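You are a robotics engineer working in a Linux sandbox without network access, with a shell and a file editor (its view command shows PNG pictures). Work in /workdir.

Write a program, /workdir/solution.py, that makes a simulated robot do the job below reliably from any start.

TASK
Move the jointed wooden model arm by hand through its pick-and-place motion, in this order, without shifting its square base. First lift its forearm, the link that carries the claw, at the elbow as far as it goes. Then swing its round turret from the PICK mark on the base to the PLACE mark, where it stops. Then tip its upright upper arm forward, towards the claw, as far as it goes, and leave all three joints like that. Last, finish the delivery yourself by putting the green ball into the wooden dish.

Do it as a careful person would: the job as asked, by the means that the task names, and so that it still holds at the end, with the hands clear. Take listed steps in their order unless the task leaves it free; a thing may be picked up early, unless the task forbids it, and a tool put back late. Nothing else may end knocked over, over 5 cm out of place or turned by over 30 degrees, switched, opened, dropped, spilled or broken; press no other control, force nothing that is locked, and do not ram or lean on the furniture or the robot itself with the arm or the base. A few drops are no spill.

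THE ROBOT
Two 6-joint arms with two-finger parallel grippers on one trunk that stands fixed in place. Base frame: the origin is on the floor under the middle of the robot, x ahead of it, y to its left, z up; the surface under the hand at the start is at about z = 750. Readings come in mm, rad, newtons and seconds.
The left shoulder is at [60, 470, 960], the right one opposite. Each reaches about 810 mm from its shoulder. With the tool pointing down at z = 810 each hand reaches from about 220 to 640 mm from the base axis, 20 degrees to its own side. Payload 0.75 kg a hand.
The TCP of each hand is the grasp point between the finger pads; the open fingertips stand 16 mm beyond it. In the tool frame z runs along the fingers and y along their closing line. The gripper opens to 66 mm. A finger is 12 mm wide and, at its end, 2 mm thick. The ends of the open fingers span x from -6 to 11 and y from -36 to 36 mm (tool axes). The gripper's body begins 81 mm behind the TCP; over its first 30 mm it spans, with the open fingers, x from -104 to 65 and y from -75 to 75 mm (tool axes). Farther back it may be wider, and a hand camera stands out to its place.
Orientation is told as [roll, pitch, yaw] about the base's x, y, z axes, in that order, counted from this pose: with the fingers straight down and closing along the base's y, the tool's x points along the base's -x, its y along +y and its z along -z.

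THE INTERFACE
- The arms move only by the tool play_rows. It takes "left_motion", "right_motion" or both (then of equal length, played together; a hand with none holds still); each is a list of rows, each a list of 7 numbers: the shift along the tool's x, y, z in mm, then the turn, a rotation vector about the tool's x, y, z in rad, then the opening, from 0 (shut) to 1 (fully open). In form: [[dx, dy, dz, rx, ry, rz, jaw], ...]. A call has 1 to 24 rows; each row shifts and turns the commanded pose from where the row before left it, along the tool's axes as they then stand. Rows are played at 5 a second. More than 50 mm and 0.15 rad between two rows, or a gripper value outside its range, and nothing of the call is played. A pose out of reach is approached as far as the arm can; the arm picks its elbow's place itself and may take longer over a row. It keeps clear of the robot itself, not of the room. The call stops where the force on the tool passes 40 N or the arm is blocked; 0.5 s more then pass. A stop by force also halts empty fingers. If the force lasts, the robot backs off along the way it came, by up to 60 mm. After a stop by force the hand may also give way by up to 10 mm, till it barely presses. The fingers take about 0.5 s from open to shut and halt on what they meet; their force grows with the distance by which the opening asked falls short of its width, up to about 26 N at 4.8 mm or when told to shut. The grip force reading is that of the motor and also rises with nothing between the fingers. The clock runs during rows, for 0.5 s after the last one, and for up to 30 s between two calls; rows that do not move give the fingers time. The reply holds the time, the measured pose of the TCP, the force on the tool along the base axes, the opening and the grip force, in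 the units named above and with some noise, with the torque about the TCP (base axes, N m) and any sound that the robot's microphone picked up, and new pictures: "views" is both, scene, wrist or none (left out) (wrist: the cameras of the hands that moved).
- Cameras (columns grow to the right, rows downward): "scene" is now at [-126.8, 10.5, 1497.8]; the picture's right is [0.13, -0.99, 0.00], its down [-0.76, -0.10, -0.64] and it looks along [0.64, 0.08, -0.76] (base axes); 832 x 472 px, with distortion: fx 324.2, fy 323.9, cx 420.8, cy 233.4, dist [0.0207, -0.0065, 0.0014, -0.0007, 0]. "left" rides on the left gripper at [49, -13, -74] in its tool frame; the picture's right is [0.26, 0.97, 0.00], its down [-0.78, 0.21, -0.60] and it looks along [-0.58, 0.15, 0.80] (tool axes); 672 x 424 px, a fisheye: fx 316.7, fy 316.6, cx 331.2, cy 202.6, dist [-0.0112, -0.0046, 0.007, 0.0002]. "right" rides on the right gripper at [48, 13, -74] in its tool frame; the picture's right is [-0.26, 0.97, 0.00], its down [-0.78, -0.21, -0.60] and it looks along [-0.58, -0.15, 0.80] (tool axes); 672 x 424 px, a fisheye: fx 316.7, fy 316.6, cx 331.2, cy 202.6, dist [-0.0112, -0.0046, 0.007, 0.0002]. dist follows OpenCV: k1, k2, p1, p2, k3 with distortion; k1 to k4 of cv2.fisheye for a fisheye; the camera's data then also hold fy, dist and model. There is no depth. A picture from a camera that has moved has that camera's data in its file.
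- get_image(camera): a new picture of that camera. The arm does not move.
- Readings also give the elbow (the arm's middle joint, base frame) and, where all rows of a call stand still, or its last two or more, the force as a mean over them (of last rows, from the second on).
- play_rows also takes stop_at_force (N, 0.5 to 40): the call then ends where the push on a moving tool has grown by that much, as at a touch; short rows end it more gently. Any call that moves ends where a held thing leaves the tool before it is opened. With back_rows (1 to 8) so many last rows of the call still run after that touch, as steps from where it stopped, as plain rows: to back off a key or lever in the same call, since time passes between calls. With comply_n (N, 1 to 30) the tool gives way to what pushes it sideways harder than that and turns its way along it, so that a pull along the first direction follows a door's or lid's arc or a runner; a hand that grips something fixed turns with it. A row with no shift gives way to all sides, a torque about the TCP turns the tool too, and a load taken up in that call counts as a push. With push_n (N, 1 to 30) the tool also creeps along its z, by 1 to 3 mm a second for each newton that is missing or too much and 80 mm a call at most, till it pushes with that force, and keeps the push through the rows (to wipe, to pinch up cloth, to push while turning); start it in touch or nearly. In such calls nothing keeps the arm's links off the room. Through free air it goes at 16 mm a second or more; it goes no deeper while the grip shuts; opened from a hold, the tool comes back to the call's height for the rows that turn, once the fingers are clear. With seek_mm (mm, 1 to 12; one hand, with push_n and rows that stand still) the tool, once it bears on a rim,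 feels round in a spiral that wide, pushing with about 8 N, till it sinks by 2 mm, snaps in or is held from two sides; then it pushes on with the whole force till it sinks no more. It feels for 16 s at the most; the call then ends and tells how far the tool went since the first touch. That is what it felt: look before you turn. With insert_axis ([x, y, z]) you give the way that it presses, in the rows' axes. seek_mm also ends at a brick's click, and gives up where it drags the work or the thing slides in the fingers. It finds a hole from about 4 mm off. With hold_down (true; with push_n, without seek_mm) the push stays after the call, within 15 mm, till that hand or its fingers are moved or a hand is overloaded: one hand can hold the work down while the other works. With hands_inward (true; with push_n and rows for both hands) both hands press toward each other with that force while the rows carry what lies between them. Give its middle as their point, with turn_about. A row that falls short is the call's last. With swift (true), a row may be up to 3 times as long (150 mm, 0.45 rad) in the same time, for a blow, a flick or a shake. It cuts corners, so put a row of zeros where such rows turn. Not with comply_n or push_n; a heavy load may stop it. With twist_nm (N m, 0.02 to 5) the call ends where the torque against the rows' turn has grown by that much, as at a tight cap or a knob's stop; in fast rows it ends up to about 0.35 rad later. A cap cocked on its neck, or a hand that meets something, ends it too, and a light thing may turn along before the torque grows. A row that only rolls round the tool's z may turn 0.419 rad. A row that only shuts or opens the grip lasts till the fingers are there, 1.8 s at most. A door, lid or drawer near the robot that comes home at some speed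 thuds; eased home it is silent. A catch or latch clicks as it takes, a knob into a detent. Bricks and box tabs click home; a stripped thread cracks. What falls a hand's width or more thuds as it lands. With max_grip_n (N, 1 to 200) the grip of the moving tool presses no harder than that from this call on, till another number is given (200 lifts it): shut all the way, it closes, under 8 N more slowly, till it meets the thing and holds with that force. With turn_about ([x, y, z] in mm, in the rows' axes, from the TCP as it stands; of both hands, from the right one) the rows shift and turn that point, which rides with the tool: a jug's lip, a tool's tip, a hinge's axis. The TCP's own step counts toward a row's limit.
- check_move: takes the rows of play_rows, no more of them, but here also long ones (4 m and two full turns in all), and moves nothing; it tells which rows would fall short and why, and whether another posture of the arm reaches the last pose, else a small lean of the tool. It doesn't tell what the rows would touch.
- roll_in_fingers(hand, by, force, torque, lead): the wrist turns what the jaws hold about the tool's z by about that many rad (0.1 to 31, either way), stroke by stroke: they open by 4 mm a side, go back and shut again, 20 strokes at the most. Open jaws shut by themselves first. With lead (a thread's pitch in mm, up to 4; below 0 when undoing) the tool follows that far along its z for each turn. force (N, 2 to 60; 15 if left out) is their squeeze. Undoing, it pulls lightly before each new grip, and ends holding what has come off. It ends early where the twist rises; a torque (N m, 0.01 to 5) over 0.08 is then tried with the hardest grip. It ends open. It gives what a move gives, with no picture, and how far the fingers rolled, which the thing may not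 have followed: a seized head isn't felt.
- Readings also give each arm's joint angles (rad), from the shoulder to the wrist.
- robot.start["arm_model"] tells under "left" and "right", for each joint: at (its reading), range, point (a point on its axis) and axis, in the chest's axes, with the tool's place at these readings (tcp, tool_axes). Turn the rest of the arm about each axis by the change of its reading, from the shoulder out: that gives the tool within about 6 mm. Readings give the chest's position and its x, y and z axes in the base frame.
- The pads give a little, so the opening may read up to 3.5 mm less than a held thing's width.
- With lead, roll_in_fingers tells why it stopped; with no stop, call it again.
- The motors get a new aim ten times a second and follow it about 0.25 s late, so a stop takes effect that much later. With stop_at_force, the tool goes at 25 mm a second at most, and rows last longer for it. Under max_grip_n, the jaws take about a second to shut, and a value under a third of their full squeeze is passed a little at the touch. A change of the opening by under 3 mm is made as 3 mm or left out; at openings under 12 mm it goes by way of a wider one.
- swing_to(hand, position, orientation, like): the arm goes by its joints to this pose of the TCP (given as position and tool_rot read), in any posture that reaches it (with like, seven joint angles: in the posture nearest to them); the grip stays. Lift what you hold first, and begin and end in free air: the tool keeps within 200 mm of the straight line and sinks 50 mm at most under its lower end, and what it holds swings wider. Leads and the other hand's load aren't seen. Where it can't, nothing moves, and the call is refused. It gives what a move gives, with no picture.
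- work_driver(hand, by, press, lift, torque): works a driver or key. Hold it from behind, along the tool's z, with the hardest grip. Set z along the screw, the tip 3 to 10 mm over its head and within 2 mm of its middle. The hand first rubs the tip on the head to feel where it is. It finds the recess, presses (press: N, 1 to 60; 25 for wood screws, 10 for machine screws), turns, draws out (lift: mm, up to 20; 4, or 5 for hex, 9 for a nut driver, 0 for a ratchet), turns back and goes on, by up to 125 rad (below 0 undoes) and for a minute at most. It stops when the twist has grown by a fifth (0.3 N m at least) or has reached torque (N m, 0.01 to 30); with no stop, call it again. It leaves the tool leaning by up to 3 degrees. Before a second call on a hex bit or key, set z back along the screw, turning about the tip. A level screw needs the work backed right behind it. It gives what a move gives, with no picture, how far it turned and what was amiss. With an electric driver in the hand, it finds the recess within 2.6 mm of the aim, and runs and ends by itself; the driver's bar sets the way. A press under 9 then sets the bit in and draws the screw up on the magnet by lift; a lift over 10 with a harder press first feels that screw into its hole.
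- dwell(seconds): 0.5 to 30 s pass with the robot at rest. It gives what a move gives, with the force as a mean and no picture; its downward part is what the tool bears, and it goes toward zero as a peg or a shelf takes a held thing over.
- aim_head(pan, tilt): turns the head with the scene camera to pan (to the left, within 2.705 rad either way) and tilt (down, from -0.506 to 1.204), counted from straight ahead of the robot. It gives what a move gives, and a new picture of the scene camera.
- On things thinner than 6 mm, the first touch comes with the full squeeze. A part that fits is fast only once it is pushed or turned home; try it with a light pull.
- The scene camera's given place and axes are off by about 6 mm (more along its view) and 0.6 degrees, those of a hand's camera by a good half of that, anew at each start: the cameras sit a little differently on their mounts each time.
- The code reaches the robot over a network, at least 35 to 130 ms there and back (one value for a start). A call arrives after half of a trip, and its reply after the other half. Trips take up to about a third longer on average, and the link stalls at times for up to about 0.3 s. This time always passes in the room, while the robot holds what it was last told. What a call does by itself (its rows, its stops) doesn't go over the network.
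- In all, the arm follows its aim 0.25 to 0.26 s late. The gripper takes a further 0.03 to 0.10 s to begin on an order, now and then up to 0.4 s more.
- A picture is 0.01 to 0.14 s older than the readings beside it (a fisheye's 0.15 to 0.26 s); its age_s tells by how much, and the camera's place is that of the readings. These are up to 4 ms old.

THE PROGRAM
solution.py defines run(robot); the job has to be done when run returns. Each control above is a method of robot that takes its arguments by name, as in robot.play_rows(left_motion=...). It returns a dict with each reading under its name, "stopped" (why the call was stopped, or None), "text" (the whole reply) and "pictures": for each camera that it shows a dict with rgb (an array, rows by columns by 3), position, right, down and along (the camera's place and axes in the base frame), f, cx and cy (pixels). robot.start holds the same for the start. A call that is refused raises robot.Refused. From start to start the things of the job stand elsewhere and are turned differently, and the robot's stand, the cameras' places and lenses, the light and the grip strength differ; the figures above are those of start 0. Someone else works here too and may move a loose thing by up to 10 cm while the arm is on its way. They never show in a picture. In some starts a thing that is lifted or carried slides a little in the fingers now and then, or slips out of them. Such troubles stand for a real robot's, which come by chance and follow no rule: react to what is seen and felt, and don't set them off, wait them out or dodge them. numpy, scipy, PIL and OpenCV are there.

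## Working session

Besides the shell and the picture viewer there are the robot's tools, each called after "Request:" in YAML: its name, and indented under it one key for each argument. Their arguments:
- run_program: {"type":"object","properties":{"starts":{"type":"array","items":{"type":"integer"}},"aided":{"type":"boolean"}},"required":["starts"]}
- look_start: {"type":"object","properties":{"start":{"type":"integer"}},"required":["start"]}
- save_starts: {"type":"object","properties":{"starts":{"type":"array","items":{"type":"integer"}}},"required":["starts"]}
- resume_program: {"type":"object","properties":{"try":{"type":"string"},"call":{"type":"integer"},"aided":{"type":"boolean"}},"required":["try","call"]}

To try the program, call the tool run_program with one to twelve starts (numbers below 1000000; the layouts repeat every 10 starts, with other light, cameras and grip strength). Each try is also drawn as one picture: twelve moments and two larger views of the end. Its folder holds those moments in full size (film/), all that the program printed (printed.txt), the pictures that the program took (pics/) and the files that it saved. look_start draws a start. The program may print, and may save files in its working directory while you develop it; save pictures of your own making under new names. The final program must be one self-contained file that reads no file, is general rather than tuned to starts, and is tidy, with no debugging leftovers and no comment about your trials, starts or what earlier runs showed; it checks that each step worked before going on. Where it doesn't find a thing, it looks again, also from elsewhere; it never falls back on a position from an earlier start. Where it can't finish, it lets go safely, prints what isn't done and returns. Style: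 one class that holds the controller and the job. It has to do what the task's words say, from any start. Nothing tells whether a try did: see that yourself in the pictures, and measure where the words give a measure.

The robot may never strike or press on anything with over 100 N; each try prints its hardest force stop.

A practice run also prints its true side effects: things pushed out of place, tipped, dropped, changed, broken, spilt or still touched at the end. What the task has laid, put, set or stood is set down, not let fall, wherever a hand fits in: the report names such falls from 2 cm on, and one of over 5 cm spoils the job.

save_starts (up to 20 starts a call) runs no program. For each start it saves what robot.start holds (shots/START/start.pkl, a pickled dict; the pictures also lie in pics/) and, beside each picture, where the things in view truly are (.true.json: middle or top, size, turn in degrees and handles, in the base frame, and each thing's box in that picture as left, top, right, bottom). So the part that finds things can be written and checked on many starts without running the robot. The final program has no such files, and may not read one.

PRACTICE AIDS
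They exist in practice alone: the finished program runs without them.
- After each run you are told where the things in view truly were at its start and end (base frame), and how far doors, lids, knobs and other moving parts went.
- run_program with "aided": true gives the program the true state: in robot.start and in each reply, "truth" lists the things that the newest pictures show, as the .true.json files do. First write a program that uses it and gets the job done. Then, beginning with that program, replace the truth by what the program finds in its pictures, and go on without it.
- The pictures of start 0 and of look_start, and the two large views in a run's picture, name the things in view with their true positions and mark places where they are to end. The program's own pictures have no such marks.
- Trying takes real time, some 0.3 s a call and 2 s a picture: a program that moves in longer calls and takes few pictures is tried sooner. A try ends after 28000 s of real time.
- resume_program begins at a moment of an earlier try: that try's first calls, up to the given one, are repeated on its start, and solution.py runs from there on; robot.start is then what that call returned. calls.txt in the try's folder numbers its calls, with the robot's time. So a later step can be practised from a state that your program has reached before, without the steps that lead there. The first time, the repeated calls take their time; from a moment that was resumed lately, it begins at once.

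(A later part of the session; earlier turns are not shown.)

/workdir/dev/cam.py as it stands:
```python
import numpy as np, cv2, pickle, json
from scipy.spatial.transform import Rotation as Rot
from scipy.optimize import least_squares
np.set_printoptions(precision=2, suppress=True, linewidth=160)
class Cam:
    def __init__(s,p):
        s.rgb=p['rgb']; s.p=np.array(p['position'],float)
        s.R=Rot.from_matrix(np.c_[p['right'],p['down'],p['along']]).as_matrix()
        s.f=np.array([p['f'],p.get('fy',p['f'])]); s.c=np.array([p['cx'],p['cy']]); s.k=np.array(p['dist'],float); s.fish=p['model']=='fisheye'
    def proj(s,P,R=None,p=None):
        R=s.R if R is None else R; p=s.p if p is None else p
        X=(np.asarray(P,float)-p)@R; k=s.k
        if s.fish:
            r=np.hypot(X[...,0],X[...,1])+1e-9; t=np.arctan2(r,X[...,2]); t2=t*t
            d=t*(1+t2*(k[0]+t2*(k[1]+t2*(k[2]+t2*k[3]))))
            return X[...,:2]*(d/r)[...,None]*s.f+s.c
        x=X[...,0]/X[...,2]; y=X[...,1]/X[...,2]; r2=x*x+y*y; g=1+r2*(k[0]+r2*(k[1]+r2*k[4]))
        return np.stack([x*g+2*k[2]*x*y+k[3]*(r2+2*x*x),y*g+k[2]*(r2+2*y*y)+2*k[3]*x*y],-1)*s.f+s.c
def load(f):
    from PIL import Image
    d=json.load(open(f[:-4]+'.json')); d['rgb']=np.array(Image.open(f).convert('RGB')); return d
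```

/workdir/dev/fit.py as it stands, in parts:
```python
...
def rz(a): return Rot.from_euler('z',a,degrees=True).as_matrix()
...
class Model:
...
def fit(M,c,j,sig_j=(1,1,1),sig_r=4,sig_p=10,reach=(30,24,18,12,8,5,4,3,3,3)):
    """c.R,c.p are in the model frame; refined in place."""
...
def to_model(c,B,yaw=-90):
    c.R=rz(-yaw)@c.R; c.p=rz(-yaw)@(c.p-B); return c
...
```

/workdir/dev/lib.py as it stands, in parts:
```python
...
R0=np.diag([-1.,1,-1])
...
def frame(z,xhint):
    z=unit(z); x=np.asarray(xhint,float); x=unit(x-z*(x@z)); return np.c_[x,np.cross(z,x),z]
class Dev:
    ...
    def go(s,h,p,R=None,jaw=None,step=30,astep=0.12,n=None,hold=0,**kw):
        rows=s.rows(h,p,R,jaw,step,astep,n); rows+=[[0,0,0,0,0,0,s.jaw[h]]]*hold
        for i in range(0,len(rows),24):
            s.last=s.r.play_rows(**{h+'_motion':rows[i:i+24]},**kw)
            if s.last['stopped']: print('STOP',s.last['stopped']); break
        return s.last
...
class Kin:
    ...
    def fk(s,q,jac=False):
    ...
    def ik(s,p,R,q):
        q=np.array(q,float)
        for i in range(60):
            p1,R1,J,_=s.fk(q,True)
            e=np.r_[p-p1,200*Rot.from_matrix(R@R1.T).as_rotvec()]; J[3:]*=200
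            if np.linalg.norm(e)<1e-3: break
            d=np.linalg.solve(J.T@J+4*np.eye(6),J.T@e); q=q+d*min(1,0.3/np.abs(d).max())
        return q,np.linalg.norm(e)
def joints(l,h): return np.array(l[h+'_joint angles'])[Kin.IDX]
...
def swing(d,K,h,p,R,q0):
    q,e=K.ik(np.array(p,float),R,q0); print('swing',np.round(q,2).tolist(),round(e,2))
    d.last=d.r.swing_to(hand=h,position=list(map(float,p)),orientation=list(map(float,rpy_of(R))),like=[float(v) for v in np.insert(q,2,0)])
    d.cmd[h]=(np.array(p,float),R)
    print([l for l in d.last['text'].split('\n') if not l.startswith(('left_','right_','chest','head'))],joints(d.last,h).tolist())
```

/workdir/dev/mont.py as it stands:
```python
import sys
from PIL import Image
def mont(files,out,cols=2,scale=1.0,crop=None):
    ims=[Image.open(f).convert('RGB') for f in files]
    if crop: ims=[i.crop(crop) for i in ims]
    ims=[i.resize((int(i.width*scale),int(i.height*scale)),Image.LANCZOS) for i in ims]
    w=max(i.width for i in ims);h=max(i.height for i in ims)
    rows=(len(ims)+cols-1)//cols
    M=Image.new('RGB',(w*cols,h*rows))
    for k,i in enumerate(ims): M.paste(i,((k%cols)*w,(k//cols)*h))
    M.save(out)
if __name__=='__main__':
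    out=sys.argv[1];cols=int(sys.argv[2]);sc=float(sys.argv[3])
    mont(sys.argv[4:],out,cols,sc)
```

View /workdir/view/a.png

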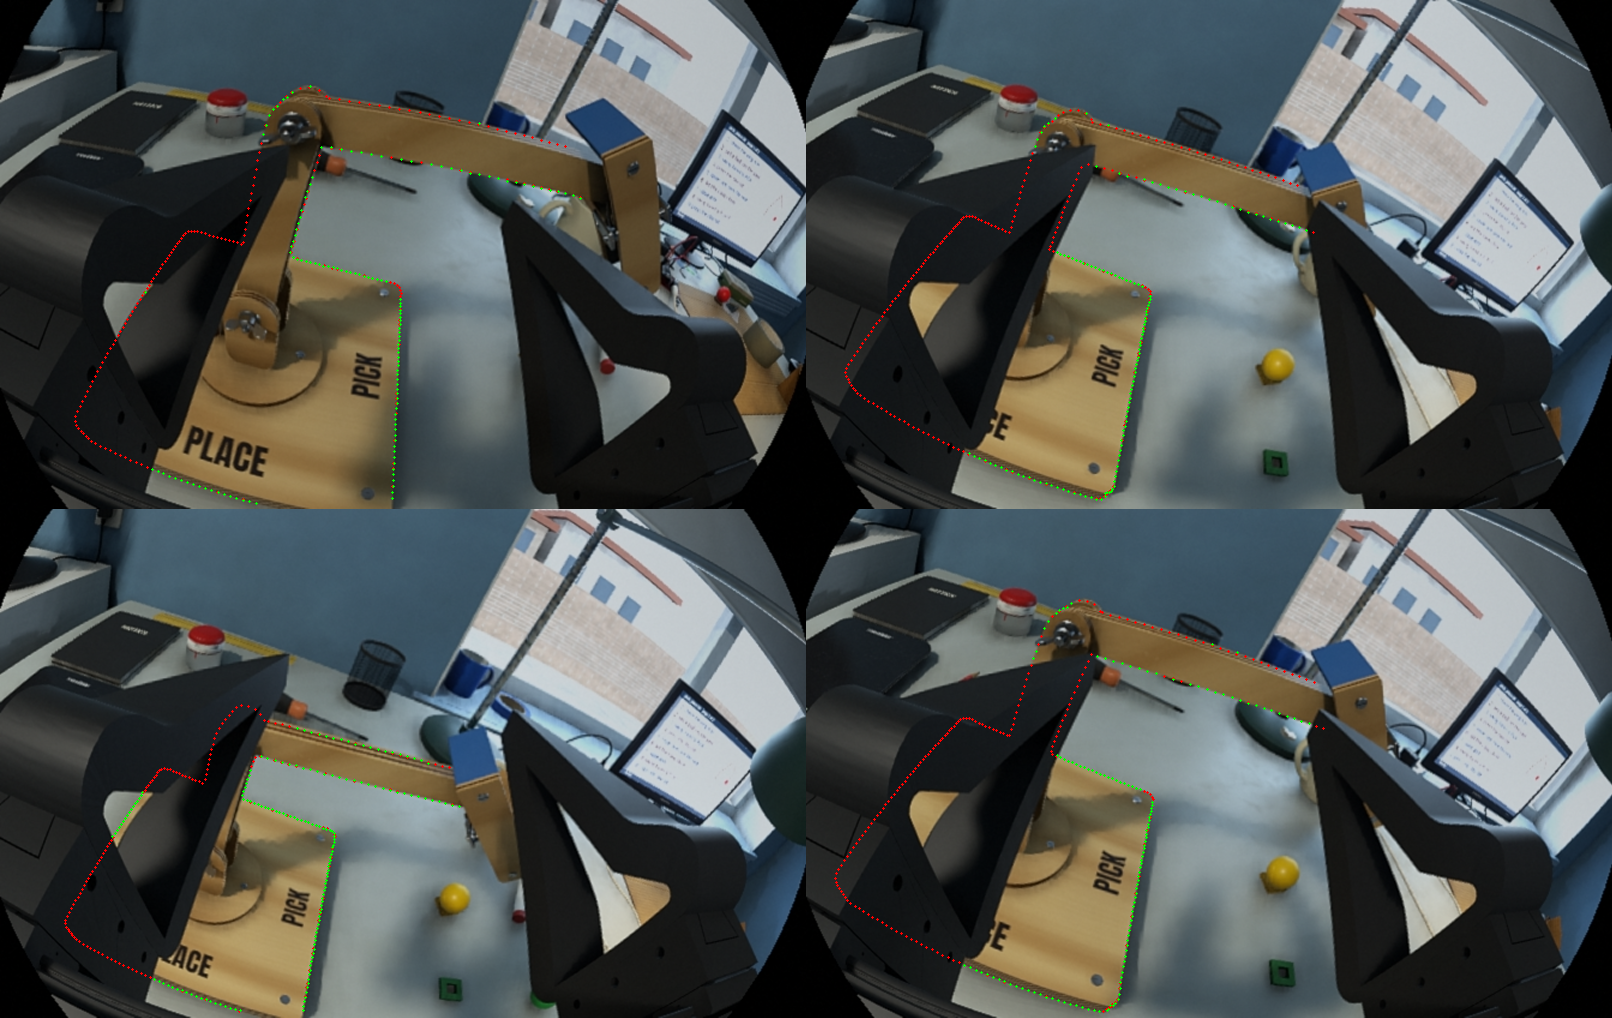

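```bash
cd /workdir; cat > dev/lib2.py <<'EOF'
import warnings; warnings.simplefilter('ignore')
class Fine:
    LO=np.array([-3.5,-46,-14,-7,-2,-3])*1e-3; HI=np.array([3.5,-5,0,-1,7,2])*1e-3
    def __init__(s,d,h):
        s.d=d; s.h=h; s.K=Kin(d.r.start,h); s.Er=np.eye(3); s.Et=np.zeros(3); s.lo=s.LO.copy(); s.hi=s.HI.copy()
    def q(s): return s.K.ik(*s.d.pose(s.h),joints(s.d.last,s.h))[0]
    def true(s):
        p,R=s.d.pose(s.h); return p+s.Et,s.Er@R
    def calib(s,M,B,j,tag,sig_j=(.01,.01,.01)):
        s.d.last=s.d.r.dwell(seconds=0.7)
        pic=s.d.pic(s.h,tag); c=to_model(Cam(pic),B); R0,p0=c.R,c.p
        r=fit(M,c,j,sig_j=sig_j); W=rz(-90)
        s.Er=W@c.R@R0.T@W.T; p,R=s.d.pose(s.h); cp=np.array(pic['position'])
        s.Et=W@c.p+B+s.Er@(p-cp)-p
        print('calib',tag,np.round(r['x'],2).tolist(),r['good'],r['tot'],'Et',s.Et)
        return r
    def step(s,p,R,n=None,jaw=None,extra=0,**kw):
        q=s.q(); qc=s.K.ik(*s.d.cmd[s.h],q)[0]; qd,e=s.K.ik(p-s.Et,s.Er.T@R,q)
        dq=qd-q; off=np.where(dq>0.001,s.hi,np.where(dq<-0.001,s.lo,np.clip(qc-q,s.lo,s.hi)))
        s.d.go(s.h,*s.K.fk(qd+off+extra),n=n,jaw=jaw,**kw)
        s.err=s.true()[0]-p; s.rerr=np.degrees(Rot.from_matrix(s.true()[1]@R.T).as_rotvec())
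        s.e=(qd+off+extra-s.q())*1000
def tr2(l):
    T={t['name']:t for t in l.get('truth') or []}
    g=lambda n,k:T[n][k] if n in T else None
    return [g('wooden forearm','now'),g('wooden turret','now'),g('wooden upper arm','now'),g('wooden turret','pivot'),g('wooden arm','yaw'),g('wooden arm','tilt'),g('wooden turret','axis')]
EOF
cat > dev/mk.sh <<'EOF'
cd /workdir
(cat dev/lib.py; grep -v '^np.set_print' dev/cam.py; grep -v '^from cam' dev/fit.py; cat dev/lib2.py; cat dev/$1.py) > solution.py
EOF
cat > dev/e8.py <<'EOF'
def run(robot):
    d=Dev(robot); h='left'; F=Fine(d,h); K=F.K; M=Model()
    T={t['name']:t for t in robot.start['truth']}; B=np.array(T['wooden turret']['pivot'])-(0,0,27)
    E=B+(0,-110*np.sin(np.radians(5)),80+110*np.cos(np.radians(5)))
    def pose(lift,L,depth,dz=0):
        a=np.radians(lift-15); u=np.array([0,-np.cos(a),np.sin(a)])
        return E+L*u+(depth,0,dz),frame((1,0,0),u)
    def rec(tag): print(tag,F.err,F.rerr,np.round(F.e),d.last[h+'_finger_gap'],d.last[h+'_grasp_force'],d.last[h+'_wrist_torque'][0],d.last['stopped'] or '',tr2(d.last))
    L=55
    p,R=pose(21.9,L,-70)
    swing(d,K,h,p,frame((1,0,0),(0,0,1)),[1,0.5,1.8,-1.9,1.2,-0.7])
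    F.calib(M,B,(0,5,21.9),'a')
    F.step(p,R); rec('roll')
    F.step(*pose(21.9,L,-40)); rec('n')
    F.calib(M,B,(0,5,21.9),'b')
    F.step(*pose(21.9,L,0,-6)); rec('in')
    F.step(*pose(21.9,L,8,-2)); rec('in')
    F.step(*pose(21.9,L,8,0)); rec('in')
    d.pic(h,'c'); d.pic('scene','c')
    d.go(h,*d.cmd[h],jaw=0,hold=2); rec('grip')
    d.pic(h,'d')
    for a in np.arange(23,57,1.5):
        p,R=pose(a,L,8); p2,_=pose(min(a-2,50),L,8)
        F.step(p2,R); rec(f'a{a}')
    d.pic(h,'e'); d.pic('scene','e')
    d.go(h,*d.cmd[h],jaw=1,hold=2); rec('open')
    F.step(*pose(50,L,-70)); rec('out')
EOF
sh dev/mk.sh e8
```

```text
(no output)
```

Request:
run_program:
  starts: [1]
  aided: true

```text
start 1: the program ran to its end; ended at 37 s after 41 calls; force stops 0; side effects: none; picture: runs/009_start1/film.png
truly, at the start (base frame, mm): wooden forearm middle [593.0, -4.0, 946.0], turned to 21.9 degrees (shut 0.0, open 50.0); wooden turret middle [590.0, 113.0, 791.0], turned to 0.0 degrees (shut 0.0, open 90.0); wooden upper arm middle [590.0, 105.0, 884.0], turned to 25.0 degrees (shut 0.0, open 25.0); green ball middle [545.0, -239.0, 766.0], turned 172.0 degrees; wooden dish top [340.0, -179.0, 754.0], turned -176.0 degrees; upper wing nut middle [573.0, 100.0, 939.0], turned to -0.0 degrees (shut 0.0, open -180.0); blue claw tab middle [575.0, -47.0, 952.0], turned to -6.0 degrees (shut -6.0, open 16.0); wooden dish middle [340.0, -179.0, 765.0], turned -176.0 degrees; lower wing nut middle [567.0, 110.0, 830.0], turned to 0.0 degrees (shut 0.0, open -180.0); lamp shade middle [576.0, -304.0, 1127.0], turned to -0.0 degrees (shut 0.0, open -35.0); wooden arm middle [590.0, 110.0, 762.0], turned -90.0 degrees; green ball seat middle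 [550.0, -130.0, 752.0], turned -90.0 degrees
truly, at the end (base frame, mm): wooden forearm middle [591.0, 11.0, 993.0], turned to 50.0 degrees (shut 0.0, open 50.0); wooden turret middle [590.0, 113.0, 791.0], turned to 0.9 degrees (shut 0.0, open 90.0); wooden upper arm middle [590.0, 105.0, 884.0], turned to 24.6 degrees (shut 0.0, open 25.0); green ball middle [545.0, -239.0, 766.0], turned 172.0 degrees; wooden dish top [340.0, -179.0, 754.0], turned -176.0 degrees; upper wing nut middle [573.0, 100.0, 939.0], turned to -0.0 degrees (shut 0.0, open -180.0); blue claw tab middle [573.0, -25.0, 1019.0], turned to -6.0 degrees (shut -6.0, open 16.0); wooden arm middle [590.0, 110.0, 762.0], turned -90.0 degrees; green ball seat middle [550.0, -130.0, 752.0], turned -90.0 degrees; yellow ball middle [650.0, -130.0, 770.0], turned -90.0 degrees; yellow ball seat middle [650.0, -130.0, 752.0], turned -70.0 degrees; wooden dish middle [340.0, -179.0, 765.0], turned -176.0 degrees; kitchen scale tare button middle [599.0, 338.0, 769.0], slid to -0.0 (shut 0.0, open 2.0); pencil middle [710.0, 270.0, 754.0], turned -10.0 degrees; lamp shade middle [576.0, -304.0, 1127.0], turned to -0.0 degrees (shut 0.0, open -35.0); lamp arm middle [743.0, -209.0, 1189.0], turned to -0.0 degrees (shut 0.0, open 30.0)
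truly, parts that move: wooden forearm turns from 0 (shut) to 50 (open) degrees: 21.9 at the start, 20 to 50 on the way, 50 at the end; wooden turret turns from 0 (shut) to 90 (open) degrees: 0 at the start, 0 to 0.9 on the way, 0.9 at the end; wooden upper arm turns from 0 (shut) to 25 (open) degrees: 25 at the start, 24.6 to 25 on the way, 24.6 at the end; upper wing nut turns from 0 (shut) to -180 (open) degrees: -0 at the start, -0 to -0 on the way, -0 at the end; blue claw tab turns from -6 (shut) to 16 (open) degrees: -6 at the start, -6 to -6 on the way, -6 at the end; lower wing nut turns from 0 (shut) to -180 (open) degrees: 0 at the start, 0 to 0 on the way, 0 at the end; lamp shade turns from 0 (shut) to -35 (open) degrees: -0 at the start, -0 to -0 on the way, -0 at the end; kitchen scale tare button slides from 0 (shut) to 2 (open) mm: -0 at the start, -0 to -0 on the way, -0 at the end
.5 [ 0.4 -0.3 -0. ] [ 1.4 -0.3  0.1] [  3. -50.   4.  -3.  -6.  25.] 12.9 29.4 0.35  [33.9, 0.1, 24.9, [590.0, 110.0, 777.0], -90.0, 0, [0.0, 0.0, -1.0]]
a38.0 [ 0.3 -0.4 -0.1] [ 1.4 -0.2 -0.1] [  3. -48.   2.   3.  -3.  25.] 12.9 29.1 0.47  [35.4, 0.4, 24.9, [590.0, 110.0, 777.0], -90.0, 0, [0.0, 0.0, -1.0]]
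a39.5 [-0.4 -0.4 -0.3] [ 1.3 -0.  -0.3] [  3. -44.  -5.   5.   1.  19.] 12.9 29.4 0.33  [37.1, 0.8, 24.9, [590.0, 110.0, 777.0], -90.0, 0, [0.0, 0.0, -1.0]]
a41.0 [ 0.1 -0.2 -0. ] [1.1 0.1 0.1] [  3. -47. -11.  -6.   7.  25.] 12.9 28.9 0.39  [38.8, 0.5, 25.0, [590.0, 110.0, 777.0], -90.0, 0, [0.0, 0.0, -1.0]]
a42.5 [-0.2 -0.4 -0.3] [ 1.3 -0.3 -0.1] [ -4. -48.  -1.   1.   5.  18.] 12.9 28.7 0.28  [40.1, 0.7, 25.0, [590.0, 110.0, 777.0], -90.0, 0, [0.0, 0.0, -1.0]]
a44.0 [ 0.2 -0.6 -0.5] [ 1.3 -0.2 -0.1] [ -3. -49.   2.   5.  -3.  19.] 12.9 29.3 0.46  [41.5, 0.7, 25.0, [590.0, 110.0, 777.0], -90.0, 0, [0.0, 0.0, -1.0]]
a45.5 [-0.3 -0.4 -0.6] [ 1.2  0.1 -0.3] [ -3. -44.  -5.   3.   3.  17.] 12.9 29.1 0.38  [43.2, 0.8, 25.0, [590.0, 110.0, 777.0], -90.0, 0, [0.0, 0.0, -1.0]]
a47.0 [-0.1 -0.5 -0.7] [ 1.   0.  -0.2] [ -3. -46. -16.   2.   9.  17.] 12.9 29.3 0.46  [44.8, 0.7, 25.0, [590.0, 110.0, 777.0], -90.0, 0, [0.0, 0.0, -1.0]]
a48.5 [-0.1 -0.4 -0.5] [ 1.1 -0.1 -0.1] [ -3. -48.  -0.   3.   6.  18.] 12.9 28.9 0.29  [46.4, 0.6, 25.0, [590.0, 110.0, 777.0], -90.0, 0, [0.0, 0.0, -1.0]]
a50.0 [-0.  -0.4 -0.5] [ 1.  -0.1 -0.2] [ -3. -47.  -2.   5.  -1.  14.] 12.9 29.0 0.3  [48.0, 0.8, 25.0, [590.0, 110.0, 777.0], -90.0, 0, [0.0, 0.0, -1.0]]
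a51.5 [-0.1 -0.9 -0.9] [ 1.2 -0.  -0.2] [ -4. -48.   0.   3.   1.  19.] 12.9 29.3 0.32  [49.3, 0.9, 25.0, [590.0, 110.0, 777.0], -90.0, 0, [0.0, 0.0, -1.0]]
a53.0 [-0.4 -0.5 -0.7] [ 1.9 -0.  -0.2] [ -4. -46.  -3.   4.   8.  30.] 12.9 29.1 0.53  [50.0, 0.9, 25.0, [590.0, 110.0, 777.0], -90.0, 0, [0.0, 0.0, -1.0]]
a54.5 [-0.3 -0.1 -0.4] [ 2.8 -0.1 -0. ] [ -4. -46. -16.   2.   6.  47.] 13.3 29.4 0.84  [50.0, 0.9, 25.0, [590.0, 110.0, 777.0], -90.0, 0, [0.0, 0.0, -1.0]]
a56.0 [-0.2  0.  -0.2] [ 3.  -0.  -0.1] [ -4. -45. -16.   1.  -2.  52.] 13.7 29.4 0.88  [50.0, 0.9, 25.0, [590.0, 110.0, 777.0], -90.0, 0, [0.0, 0.0, -1.0]]
open [-0.2  0.  -0.2] [ 3.  -0.  -0.1] [ -4. -45. -16.   1.  -2.  52.] 65.5 0.2 0.04  [50.0, 0.9, 24.6, [590.0, 110.0, 777.0], -90.0, 0, [0.0, 0.0, -1.0]]
out [ 0.4  0.5 -1. ] [-0.4  0.2  0.1] [  4. -47.  -0.  -3.   8. -10.] 65.5 0.1 0.03  [50.0, 0.9, 24.6, [590.0, 110.0, 777.0], -90.0, 0, [0.0, 0.0, -1.0]]
```

```bash
cd /workdir; cat $(ls -d runs/* | tail -1)/printed.txt | head -22
```

```text
swing [1.02, 0.8, 1.41, -1.92, 1.14, -0.85] 0.0
['time: 3.1'] [1.018, 0.81, 1.407, -1.913, 1.143, -0.848]
calib a [-0.99, -2.05, 1.3, -6.7, 1.06, 5.14, 0.0, 0.0, -0.0] 147 272 Et [0.5 6.7 4.3]
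roll [-0.  -1.  -2.3] [-0.1  0.  -0.2] [  3. -10. -12.  -4.  -1. -10.] 65.9 0.1 -0.07  [21.9, 0.0, 25.0, [590.0, 110.0, 777.0], -90.0, 0, [0.0, 0.0, -1.0]]
n [ 0.7  0.6 -2.1] [-0.1  0.   0.2] [ -3. -10. -11.  -9.  -4.  -5.] 65.9 0.1 -0.13  [21.9, 0.0, 25.0, [590.0, 110.0, 777.0], -90.0, 0, [0.0, 0.0, -1.0]]
calib b [-0.67, -2.12, 1.45, 0.19, 0.84, 4.82, 0.0, 0.0, -0.0] 152 229 Et [-0.5  1.1  2.2]
in [ 0.6  0.4 -0.5] [-0.   0.1  0.2] [ -3.  -8. -10. -11.  -3.  -0.] 65.9 0.1 0.03  [21.9, 0.0, 25.0, [590.0, 110.0, 777.0], -90.0, 0, [0.0, 0.0, -1.0]]
in [ 0.4  0.3 -2.1] [-0.  -0.1  0.1] [ -3. -10. -11.   1.  -5.  -7.] 65.9 0.1 0.02  [21.9, 0.0, 25.0, [590.0, 110.0, 777.0], -90.0, 0, [0.0, 0.0, -1.0]]
in [ 0.5  0.4 -4.6] [0.1 0.3 0. ] [ -2. -53.   2.  -4.  -1.  -4.] 65.9 0.0 0.02  [21.9, 0.0, 25.0, [590.0, 110.0, 777.0], -90.0, 0, [0.0, 0.0, -1.0]]
grip [ 0.5  0.4 -4.6] [0.1 0.3 0. ] [ -2. -53.   2.  -4.  -1.  -4.] 13.3 28.5 0.14  [20.0, 0.0, 25.0, [590.0, 110.0, 777.0], -90.0, 0, [0.0, 0.0, -1.0]]
a23.0 [0.5 0.6 1.3] [ 1.6 -0.2  0.1] [ 5. -4. -0.  3.  5. 28.] 12.9 28.9 0.37  [20.3, 0.1, 25.0, [590.0, 110.0, 777.0], -90.0, 0, [0.0, 0.0, -1.0]]
a24.5 [0.4 0.3 1. ] [ 1.6 -0.4 -0. ] [  5. -47.  -1.   7.  -5.  24.] 12.9 28.8 0.51  [21.7, 0.2, 25.0, [590.0, 110.0, 777.0], -90.0, 0, [0.0, 0.0, -1.0]]
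a26.0 [0.6 0.1 0.8] [ 1.7 -0.2 -0. ] [  5. -47.   2.   3.  -3.  29.] 12.9 29.5 0.48  [23.2, 0.2, 25.0, [590.0, 110.0, 777.0], -90.0, 0, [0.0, 0.0, -1.0]]
a27.5 [ 0.2 -0.   0.8] [ 1.5 -0.2  0. ] [  4. -46.   1.   1.  -3.  27.] 12.9 28.5 0.48  [24.8, 0.2, 25.0, [590.0, 110.0, 777.0], -90.0, 0, [0.0, 0.0, -1.0]]
a29.0 [-0.   0.2  0.6] [ 1.5 -0.1 -0.1] [  4. -43.  -4.   2.  -1.  25.] 12.9 29.0 0.45  [26.3, 0.3, 25.0, [590.0, 110.0, 777.0], -90.0, 0, [0.0, 0.0, -1.0]]
a30.5 [ 0.6 -0.1  0.2] [1.7 0.1 0.2] [  4. -46.  -8.  -7.  -0.  39.] 13.3 29.1 0.54  [27.5, 0.2, 25.0, [590.0, 110.0, 777.0], -90.0, 0, [0.0, 0.0, -1.0]]
a32.0 [0.5 0.  0.2] [ 1.5 -0.1  0.2] [  3. -50.   7.  -9.  -4.  31.] 12.9 29.1 0.33  [29.3, 0.1, 24.9, [590.0, 110.0, 777.0], -90.0, 0, [0.0, 0.0, -1.0]]
a33.5 [ 0.6 -0.3  0. ] [ 1.5 -0.1  0.2] [  3. -51.   8.  -9.  -5.  31.] 12.9 28.5 0.34  [30.8, 0.1, 24.9, [590.0, 110.0, 777.0], -90.0, 0, [0.0, 0.0, -1.0]]
a35.0 [ 0.6 -0.2 -0.1] [ 1.6 -0.2  0.3] [  3. -52.   9.  -8.  -7.  32.] 12.9 29.5 0.47  [32.3, 0.0, 24.9, [590.0, 110.0, 777.0], -90.0, 0, [0.0, 0.0, -1.0]]
a36.5 [ 0.4 -0.3 -0. ] [ 1.4 -0.3  0.1] [  3. -50.   4.  -3.  -6.  25.] 12.9 29.4 0.35  [33.9, 0.1, 24.9, [590.0, 110.0, 777.0], -90.0, 0, [0.0, 0.0, -1.0]]
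a38.0 [ 0.3 -0.4 -0.1] [ 1.4 -0.2 -0.1] [  3. -48.   2.   3.  -3.  25.] 12.9 29.1 0.47  [35.4, 0.4, 24.9, [590.0, 110.0, 777.0], -90.0, 0, [0.0, 0.0, -1.0]]
a39.5 [-0.4 -0.4 -0.3] [ 1.3 -0.  -0.3] [  3. -44.  -5.   5.   1.  19.] 12.9 29.4 0.33  [37.1, 0.8, 24.9, [590.0, 110.0, 777.0], -90.0, 0, [0.0, 0.0, -1.0]]
```

```bash
cd /workdir; ls runs/009_start1/pics/*.png; python dev/mont.py view/a.png 2 1.2 $(ls runs/009_start1/pics/0*_left.png | tail -4)
```

```text
runs/009_start1/pics/000_left.png
runs/009_start1/pics/000_right.png
runs/009_start1/pics/000_scene.png
runs/009_start1/pics/003_left.png
runs/009_start1/pics/008_left.png
runs/009_start1/pics/013_left.png
runs/009_start1/pics/014_scene.png
runs/009_start1/pics/016_left.png
runs/009_start1/pics/044_left.png
runs/009_start1/pics/045_scene.png
```

View /workdir/view/a.png

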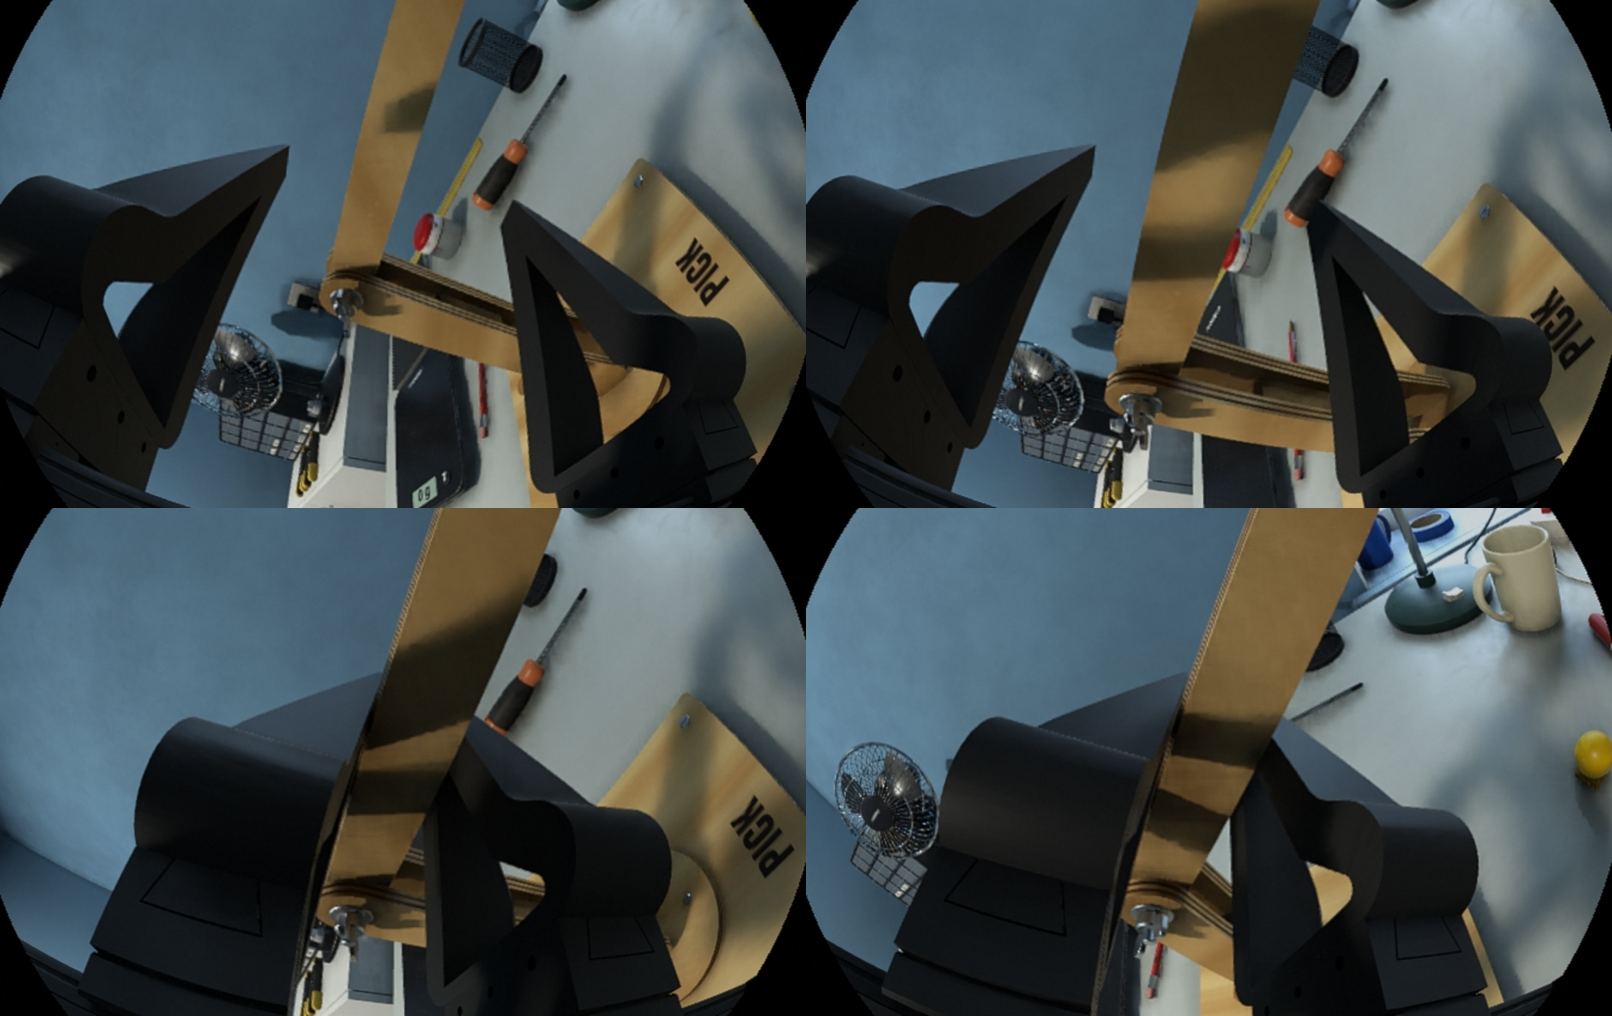

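View /workdir/runs/009_start1/film.png

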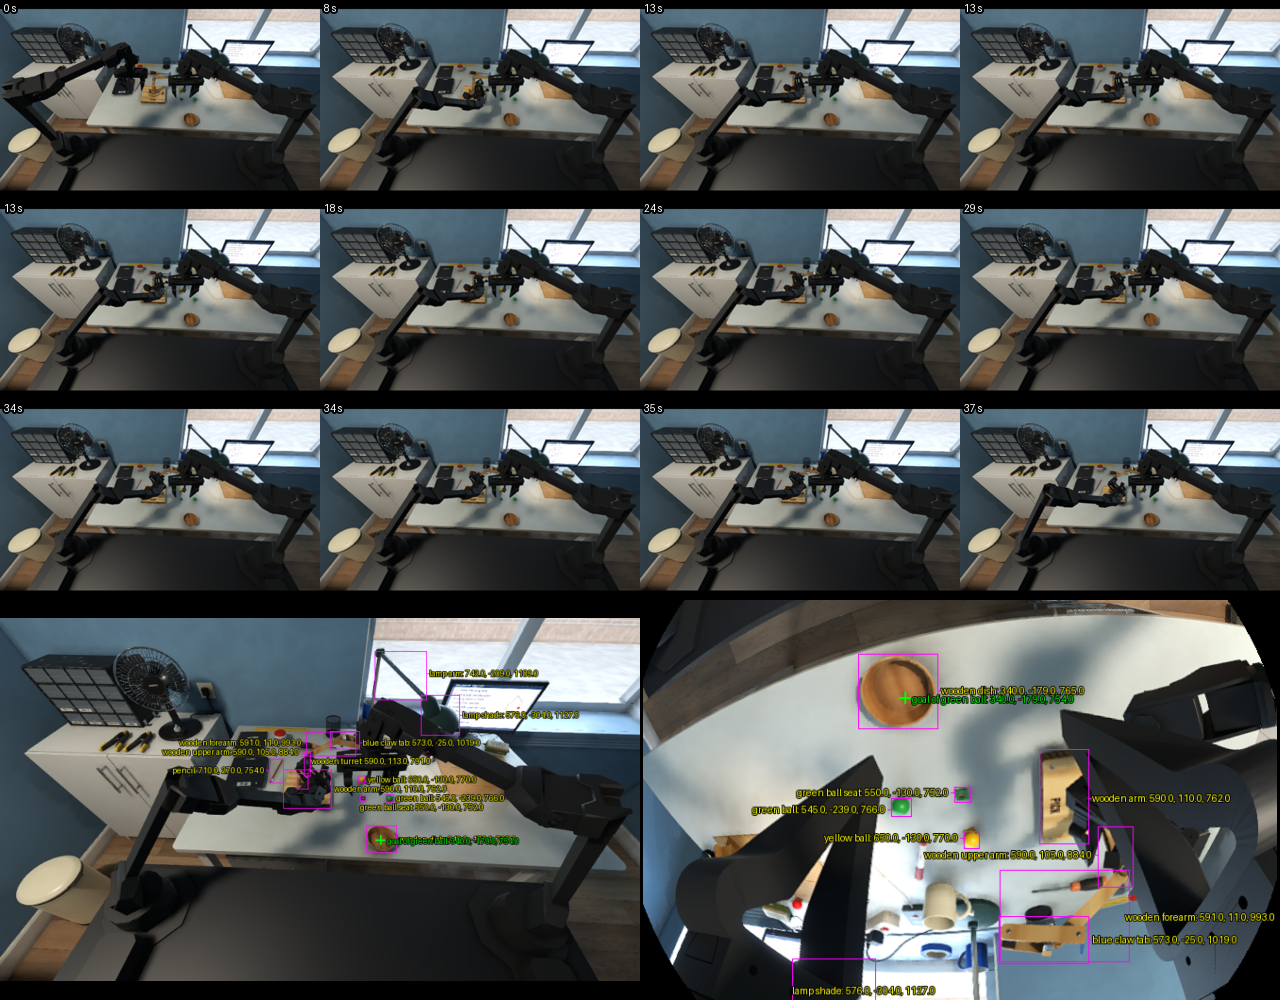

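```bash
cd /workdir; cat > dev/e9.py <<'EOF'
def run(robot):
    d=Dev(robot); h='left'; F=Fine(d,h); K=F.K
    T={t['name']:t for t in robot.start['truth']}; B=np.array(T['wooden turret']['pivot'])-(0,0,27)
    pickle.dump({k:v for k,v in robot.start.items()},open('start.pkl','wb'))
    d.go('right',(230,-330,1080))
    n=[0]
    def snap():
        d.last=robot.dwell(seconds=0.7); d.pic(h,f'v{n[0]:02d}'); n[0]+=1
        D=pickle.load(open(f'v{n[0]-1:02d}_left.pkl','rb')); D['cmd']=d.cmd[h]; D['B']=B; pickle.dump(D,open(f'v{n[0]-1:02d}_left.pkl','wb'))
    def pose(yaw,pitch,roll,back,Z):
        z=rz(-yaw)@[np.cos(np.radians(pitch)),0,-np.sin(np.radians(pitch))]
        R=frame(z,(0,0,1))@rz(roll)
        return B+(0,-5,Z)-back*z,R
    swing(d,K,h,*pose(0,20,0,130,190),[1,0.5,1.8,-1.9,1.2,-0.7]); snap()
    for a in [(0,0,0,80,200),(0,0,90,80,200),(0,0,45,70,190),(0,10,0,70,150),(22,10,0,70,150),(45,10,0,70,150),(68,10,0,70,150),(90,10,0,70,150),(90,10,25,70,150),(90,25,0,120,190),(45,30,0,120,190),(45,20,-60,120,190),(10,30,0,110,190)]:
        d.go(h,*pose(*a),step=20,astep=0.08); snap()
EOF
sh dev/mk.sh e9
```

```text
(no output)
```

Request:
run_program:
  starts: [1,2,6]
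  aided: true

```text
start 1: the program ran to its end; ended at 54 s after 43 calls; force stops 0; side effects: none; picture: runs/010_start1/film.png
truly, at the start (base frame, mm): wooden forearm middle [593.0, -4.0, 946.0], turned to 21.9 degrees (shut 0.0, open 50.0); wooden turret middle [590.0, 113.0, 791.0], turned to 0.0 degrees (shut 0.0, open 90.0); wooden upper arm middle [590.0, 105.0, 884.0], turned to 25.0 degrees (shut 0.0, open 25.0); green ball middle [545.0, -239.0, 766.0], turned 172.0 degrees; wooden dish top [340.0, -179.0, 754.0], turned -176.0 degrees; upper wing nut middle [573.0, 100.0, 939.0], turned to -0.0 degrees (shut 0.0, open -180.0); blue claw tab middle [575.0, -47.0, 952.0], turned to -6.0 degrees (shut -6.0, open 16.0); wooden dish middle [340.0, -179.0, 765.0], turned -176.0 degrees; lower wing nut middle [567.0, 110.0, 830.0], turned to 0.0 degrees (shut 0.0, open -180.0); lamp shade middle [576.0, -304.0, 1127.0], turned to -0.0 degrees (shut 0.0, open -35.0); wooden arm middle [590.0, 110.0, 762.0], turned -90.0 degrees; green ball seat middle [550.0, -130.0, 752.0], turned -90.0 degrees
truly, at the end (base frame, mm): wooden forearm middle [593.0, -4.0, 946.0], turned to 21.9 degrees (shut 0.0, open 50.0); wooden turret middle [590.0, 113.0, 791.0], turned to 0.0 degrees (shut 0.0, open 90.0); wooden upper arm middle [590.0, 105.0, 884.0], turned to 25.0 degrees (shut 0.0, open 25.0); green ball middle [545.0, -239.0, 766.0], turned 172.0 degrees; wooden dish top [340.0, -179.0, 754.0], turned -176.0 degrees; upper wing nut middle [573.0, 100.0, 939.0], turned to -0.0 degrees (shut 0.0, open -180.0); blue claw tab middle [575.0, -47.0, 952.0], turned to -6.0 degrees (shut -6.0, open 16.0); lower wing nut middle [567.0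, 110.0, 830.0], turned to 0.0 degrees (shut 0.0, open -180.0); wooden arm middle [590.0, 110.0, 762.0], turned -90.0 degrees; green ball seat middle [550.0, -130.0, 752.0], turned -90.0 degrees; yellow ball middle [650.0, -130.0, 770.0], turned -90.0 degrees; yellow ball seat middle [650.0, -130.0, 752.0], turned -70.0 degrees; lamp shade middle [576.0, -304.0, 1127.0], turned to -0.0 degrees (shut 0.0, open -35.0); wooden dish middle [340.0, -179.0, 765.0], turned -176.0 degrees; kitchen scale tare button middle [599.0, 338.0, 769.0], slid to -0.0 (shut 0.0, open 2.0); pencil middle [710.0, 270.0, 754.0], turned -10.0 degrees
truly, parts that move: wooden forearm turns from 0 (shut) to 50 (open) degrees: 21.9 at the start, 21.9 to 21.9 on the way, 21.9 at the end; wooden turret turns from 0 (shut) to 90 (open) degrees: 0 at the start, 0 to 0 on the way, 0 at the end; wooden upper arm turns from 0 (shut) to 25 (open) degrees: 25 at the start, 25 to 25 on the way, 25 at the end; upper wing nut turns from 0 (shut) to -180 (open) degrees: -0 at the start, -0 to -0 on the way, -0 at the end; blue claw tab turns from -6 (shut) to 16 (open) degrees: -6 at the start, -6 to -6 on the way, -6 at the end; lower wing nut turns from 0 (shut) to -180 (open) degrees: 0 at the start, 0 to 0 on the way, 0 at the end; lamp shade turns from 0 (shut) to -35 (open) degrees: -0 at the start, -0 to -0 on the way, -0 at the end; kitchen scale tare button slides from 0 (shut) to 2 (open) mm: -0 at the start, -0 to -0 on the way, -0 at the end
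swing [1.03, 0.4, 1.73, -1.53, 0.94, -1.12] 0.0
['time: 5.1'] [1.026, 0.408, 1.73, -1.527, 0.941, -1.108]

start 2: the program ran to its end; ended at 52 s after 43 calls; force stops 0; side effects: none; picture: runs/010_start2/film.png
truly, at the start (base frame, mm): wooden forearm middle [593.0, 96.0, 946.0], turned to 21.9 degrees (shut 0.0, open 50.0); wooden turret middle [590.0, 213.0, 791.0], turned to 0.0 degrees (shut 0.0, open 90.0); wooden upper arm middle [590.0, 205.0, 884.0], turned to 25.0 degrees (shut 0.0, open 25.0); green ball middle [568.0, -74.0, 766.0], turned 162.0 degrees; wooden dish top [485.0, -181.0, 754.0], turned 50.0 degrees; blue claw tab middle [575.0, 52.0, 952.0], turned to -6.0 degrees (shut -6.0, open 16.0); lamp shade middle [576.0, -204.0, 1127.0], turned to -0.0 degrees (shut 0.0, open -35.0); upper wing nut middle [573.0, 200.0, 939.0], turned to -0.0 degrees (shut 0.0, open -180.0); wooden dish middle [485.0, -181.0, 765.0], turned 50.0 degrees; green ball seat middle [550.0, -30.0, 752.0], turned -90.0 degrees
truly, at the end (base frame, mm): wooden forearm middle [593.0, 96.0, 946.0], turned to 21.9 degrees (shut 0.0, open 50.0); wooden turret middle [590.0, 213.0, 791.0], turned to 0.0 degrees (shut 0.0, open 90.0); wooden upper arm middle [590.0, 205.0, 884.0], turned to 25.0 degrees (shut 0.0, open 25.0); green ball middle [568.0, -74.0, 766.0], turned 162.0 degrees; wooden dish top [485.0, -181.0, 754.0], turned 50.0 degrees; upper wing nut middle [573.0, 200.0, 939.0], turned to -0.0 degrees (shut 0.0, open -180.0); blue claw tab middle [575.0, 52.0, 952.0], turned to -6.0 degrees (shut -6.0, open 16.0); lower wing nut middle [567.0, 210.0, 830.0], turned to 0.0 degrees (shut 0.0, open -180.0); wooden arm middle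 [590.0, 210.0, 762.0], turned -90.0 degrees; green ball seat middle [550.0, -30.0, 752.0], turned -90.0 degrees; yellow ball middle [650.0, -30.0, 770.0], turned -90.0 degrees; yellow ball seat middle [650.0, -30.0, 752.0], turned -70.0 degrees; lamp shade middle [576.0, -204.0, 1127.0], turned to -0.0 degrees (shut 0.0, open -35.0); pencil middle [710.0, 370.0, 754.0], turned -10.0 degrees; kitchen scale tare button middle [599.0, 438.0, 769.0], slid to -0.0 (shut 0.0, open 2.0); wooden dish middle [485.0, -181.0, 765.0], turned 50.0 degrees
truly, parts that move: wooden forearm turns from 0 (shut) to 50 (open) degrees: 21.9 at the start, 21.9 to 21.9 on the way, 21.9 at the end; wooden turret turns from 0 (shut) to 90 (open) degrees: 0 at the start, 0 to 0 on the way, 0 at the end; wooden upper arm turns from 0 (shut) to 25 (open) degrees: 25 at the start, 25 to 25 on the way, 25 at the end; blue claw tab turns from -6 (shut) to 16 (open) degrees: -6 at the start, -6 to -6 on the way, -6 at the end; lamp shade turns from 0 (shut) to -35 (open) degrees: -0 at the start, -0 to -0 on the way, -0 at the end; upper wing nut turns from 0 (shut) to -180 (open) degrees: -0 at the start, -0 to -0 on the way, -0 at the end; lower wing nut turns from 0 (shut) to -180 (open) degrees: 0 at the start, 0 to 0 on the way, 0 at the end; kitchen scale tare button slides from 0 (shut) to 2 (open) mm: -0 at the start, -0 to -0 on the way, -0 at the end
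swing [0.88, 0.18, 2.08, -1.74, 0.82, -0.94] 0.0
['time: 5.3'] [0.874, 0.187, 2.077, -1.728, 0.826, -0.932]

start 6: the program ran to its end; ended at 52 s after 43 calls; force stops 0; side effects: none; picture: runs/010_start6/film.png
truly, at the start (base frame, mm): wooden forearm middle [493.0, 96.0, 946.0], turned to 21.9 degrees (shut 0.0, open 50.0); wooden turret middle [490.0, 213.0, 791.0], turned to 0.0 degrees (shut 0.0, open 90.0); wooden upper arm middle [490.0, 205.0, 884.0], turned to 25.0 degrees (shut 0.0, open 25.0); green ball middle [453.0, 35.0, 766.0], turned 103.0 degrees; wooden dish top [332.0, -77.0, 754.0], turned -70.0 degrees; blue claw tab middle [475.0, 52.0, 952.0], turned to -6.0 degrees (shut -6.0, open 16.0); upper wing nut middle [473.0, 200.0, 939.0], turned to -0.0 degrees (shut 0.0, open -180.0); lamp shade middle [476.0, -204.0, 1127.0], turned to -0.0 degrees (shut 0.0, open -35.0); lower wing nut middle [467.0, 210.0, 830.0], turned to 0.0 degrees (shut 0.0, open -180.0); wooden dish middle [332.0, -77.0, 765.0], turned -70.0 degrees; green ball seat middle [450.0, -30.0, 752.0], turned -90.0 degrees; lamp arm middle [643.0, -109.0, 1189.0], turned to -0.0 degrees (shut 0.0, open 30.0); wooden arm middle [490.0, 210.0, 762.0], turned -90.0 degrees; yellow ball middle [550.0, -30.0, 770.0], turned -90.0 degrees; yellow ball seat middle [550.0, -30.0, 752.0], turned -70.0 degrees; kitchen scale tare button middle [499.0, 438.0, 769.0], slid to -0.0 (shut 0.0, open 2.0)
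truly, at the end (base frame, mm): wooden forearm middle [493.0, 96.0, 946.0], turned to 21.9 degrees (shut 0.0, open 50.0); wooden turret middle [490.0, 213.0, 791.0], turned to 0.0 degrees (shut 0.0, open 90.0); wooden upper arm middle [490.0, 205.0, 884.0], turned to 25.0 degrees (shut 0.0, open 25.0); green ball middle [453.0, 35.0, 766.0], turned 103.0 degrees; wooden dish top [332.0, -77.0, 754.0], turned -70.0 degrees; upper wing nut middle [473.0, 200.0, 939.0], turned to -0.0 degrees (shut 0.0, open -180.0); blue claw tab middle [475.0, 52.0, 952.0], turned to -6.0 degrees (shut -6.0, open 16.0); lower wing nut middle [467.0, 210.0, 830.0], turned to 0.0 degrees (shut 0.0, open -180.0); wooden arm middle [490.0, 210.0, 762.0], turned -90.0 degrees; lamp shade middle [476.0, -204.0, 1127.0], turned to -0.0 degrees (shut 0.0, open -35.0); green ball seat middle [450.0, -30.0, 752.0], turned -90.0 degrees; yellow ball middle [550.0, -30.0, 770.0], turned -90.0 degrees; wooden dish middle [332.0, -77.0, 765.0], turned -70.0 degrees; pencil middle [610.0, 370.0, 754.0], turned -10.0 degrees; kitchen scale tare button middle [499.0, 438.0, 769.0], slid to -0.0 (shut 0.0, open 2.0); lamp arm middle [643.0, -109.0, 1189.0], turned to -0.0 degrees (shut 0.0, open 30.0)
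truly, parts that move: wooden forearm turns from 0 (shut) to 50 (open) degrees: 21.9 at the start, 21.9 to 21.9 on the way, 21.9 at the end; wooden turret turns from 0 (shut) to 90 (open) degrees: 0 at the start, 0 to 0 on the way, 0 at the end; wooden upper arm turns from 0 (shut) to 25 (open) degrees: 25 at the start, 25 to 25 on the way, 25 at the end; blue claw tab turns from -6 (shut) to 16 (open) degrees: -6 at the start, -6 to -6 on the way, -6 at the end; upper wing nut turns from 0 (shut) to -180 (open) degrees: -0 at the start, -0 to -0 on the way, -0 at the end; lamp shade turns from 0 (shut) to -35 (open) degrees: -0 at the start, -0 to -0 on the way, -0 at the end; lower wing nut turns from 0 (shut) to -180 (open) degrees: 0 at the start, 0 to 0 on the way, 0 at the end; lamp arm turns from 0 (shut) to 30 (open) degrees: -0 at the start, -0 to -0 on the way, -0 at the end
swing [1.15, 0.04, 2.28, -1.59, 1.03, -0.89] 0.0
['time: 5.5'] [1.143, 0.04, 2.279, -1.58, 1.03, -0.887]
```

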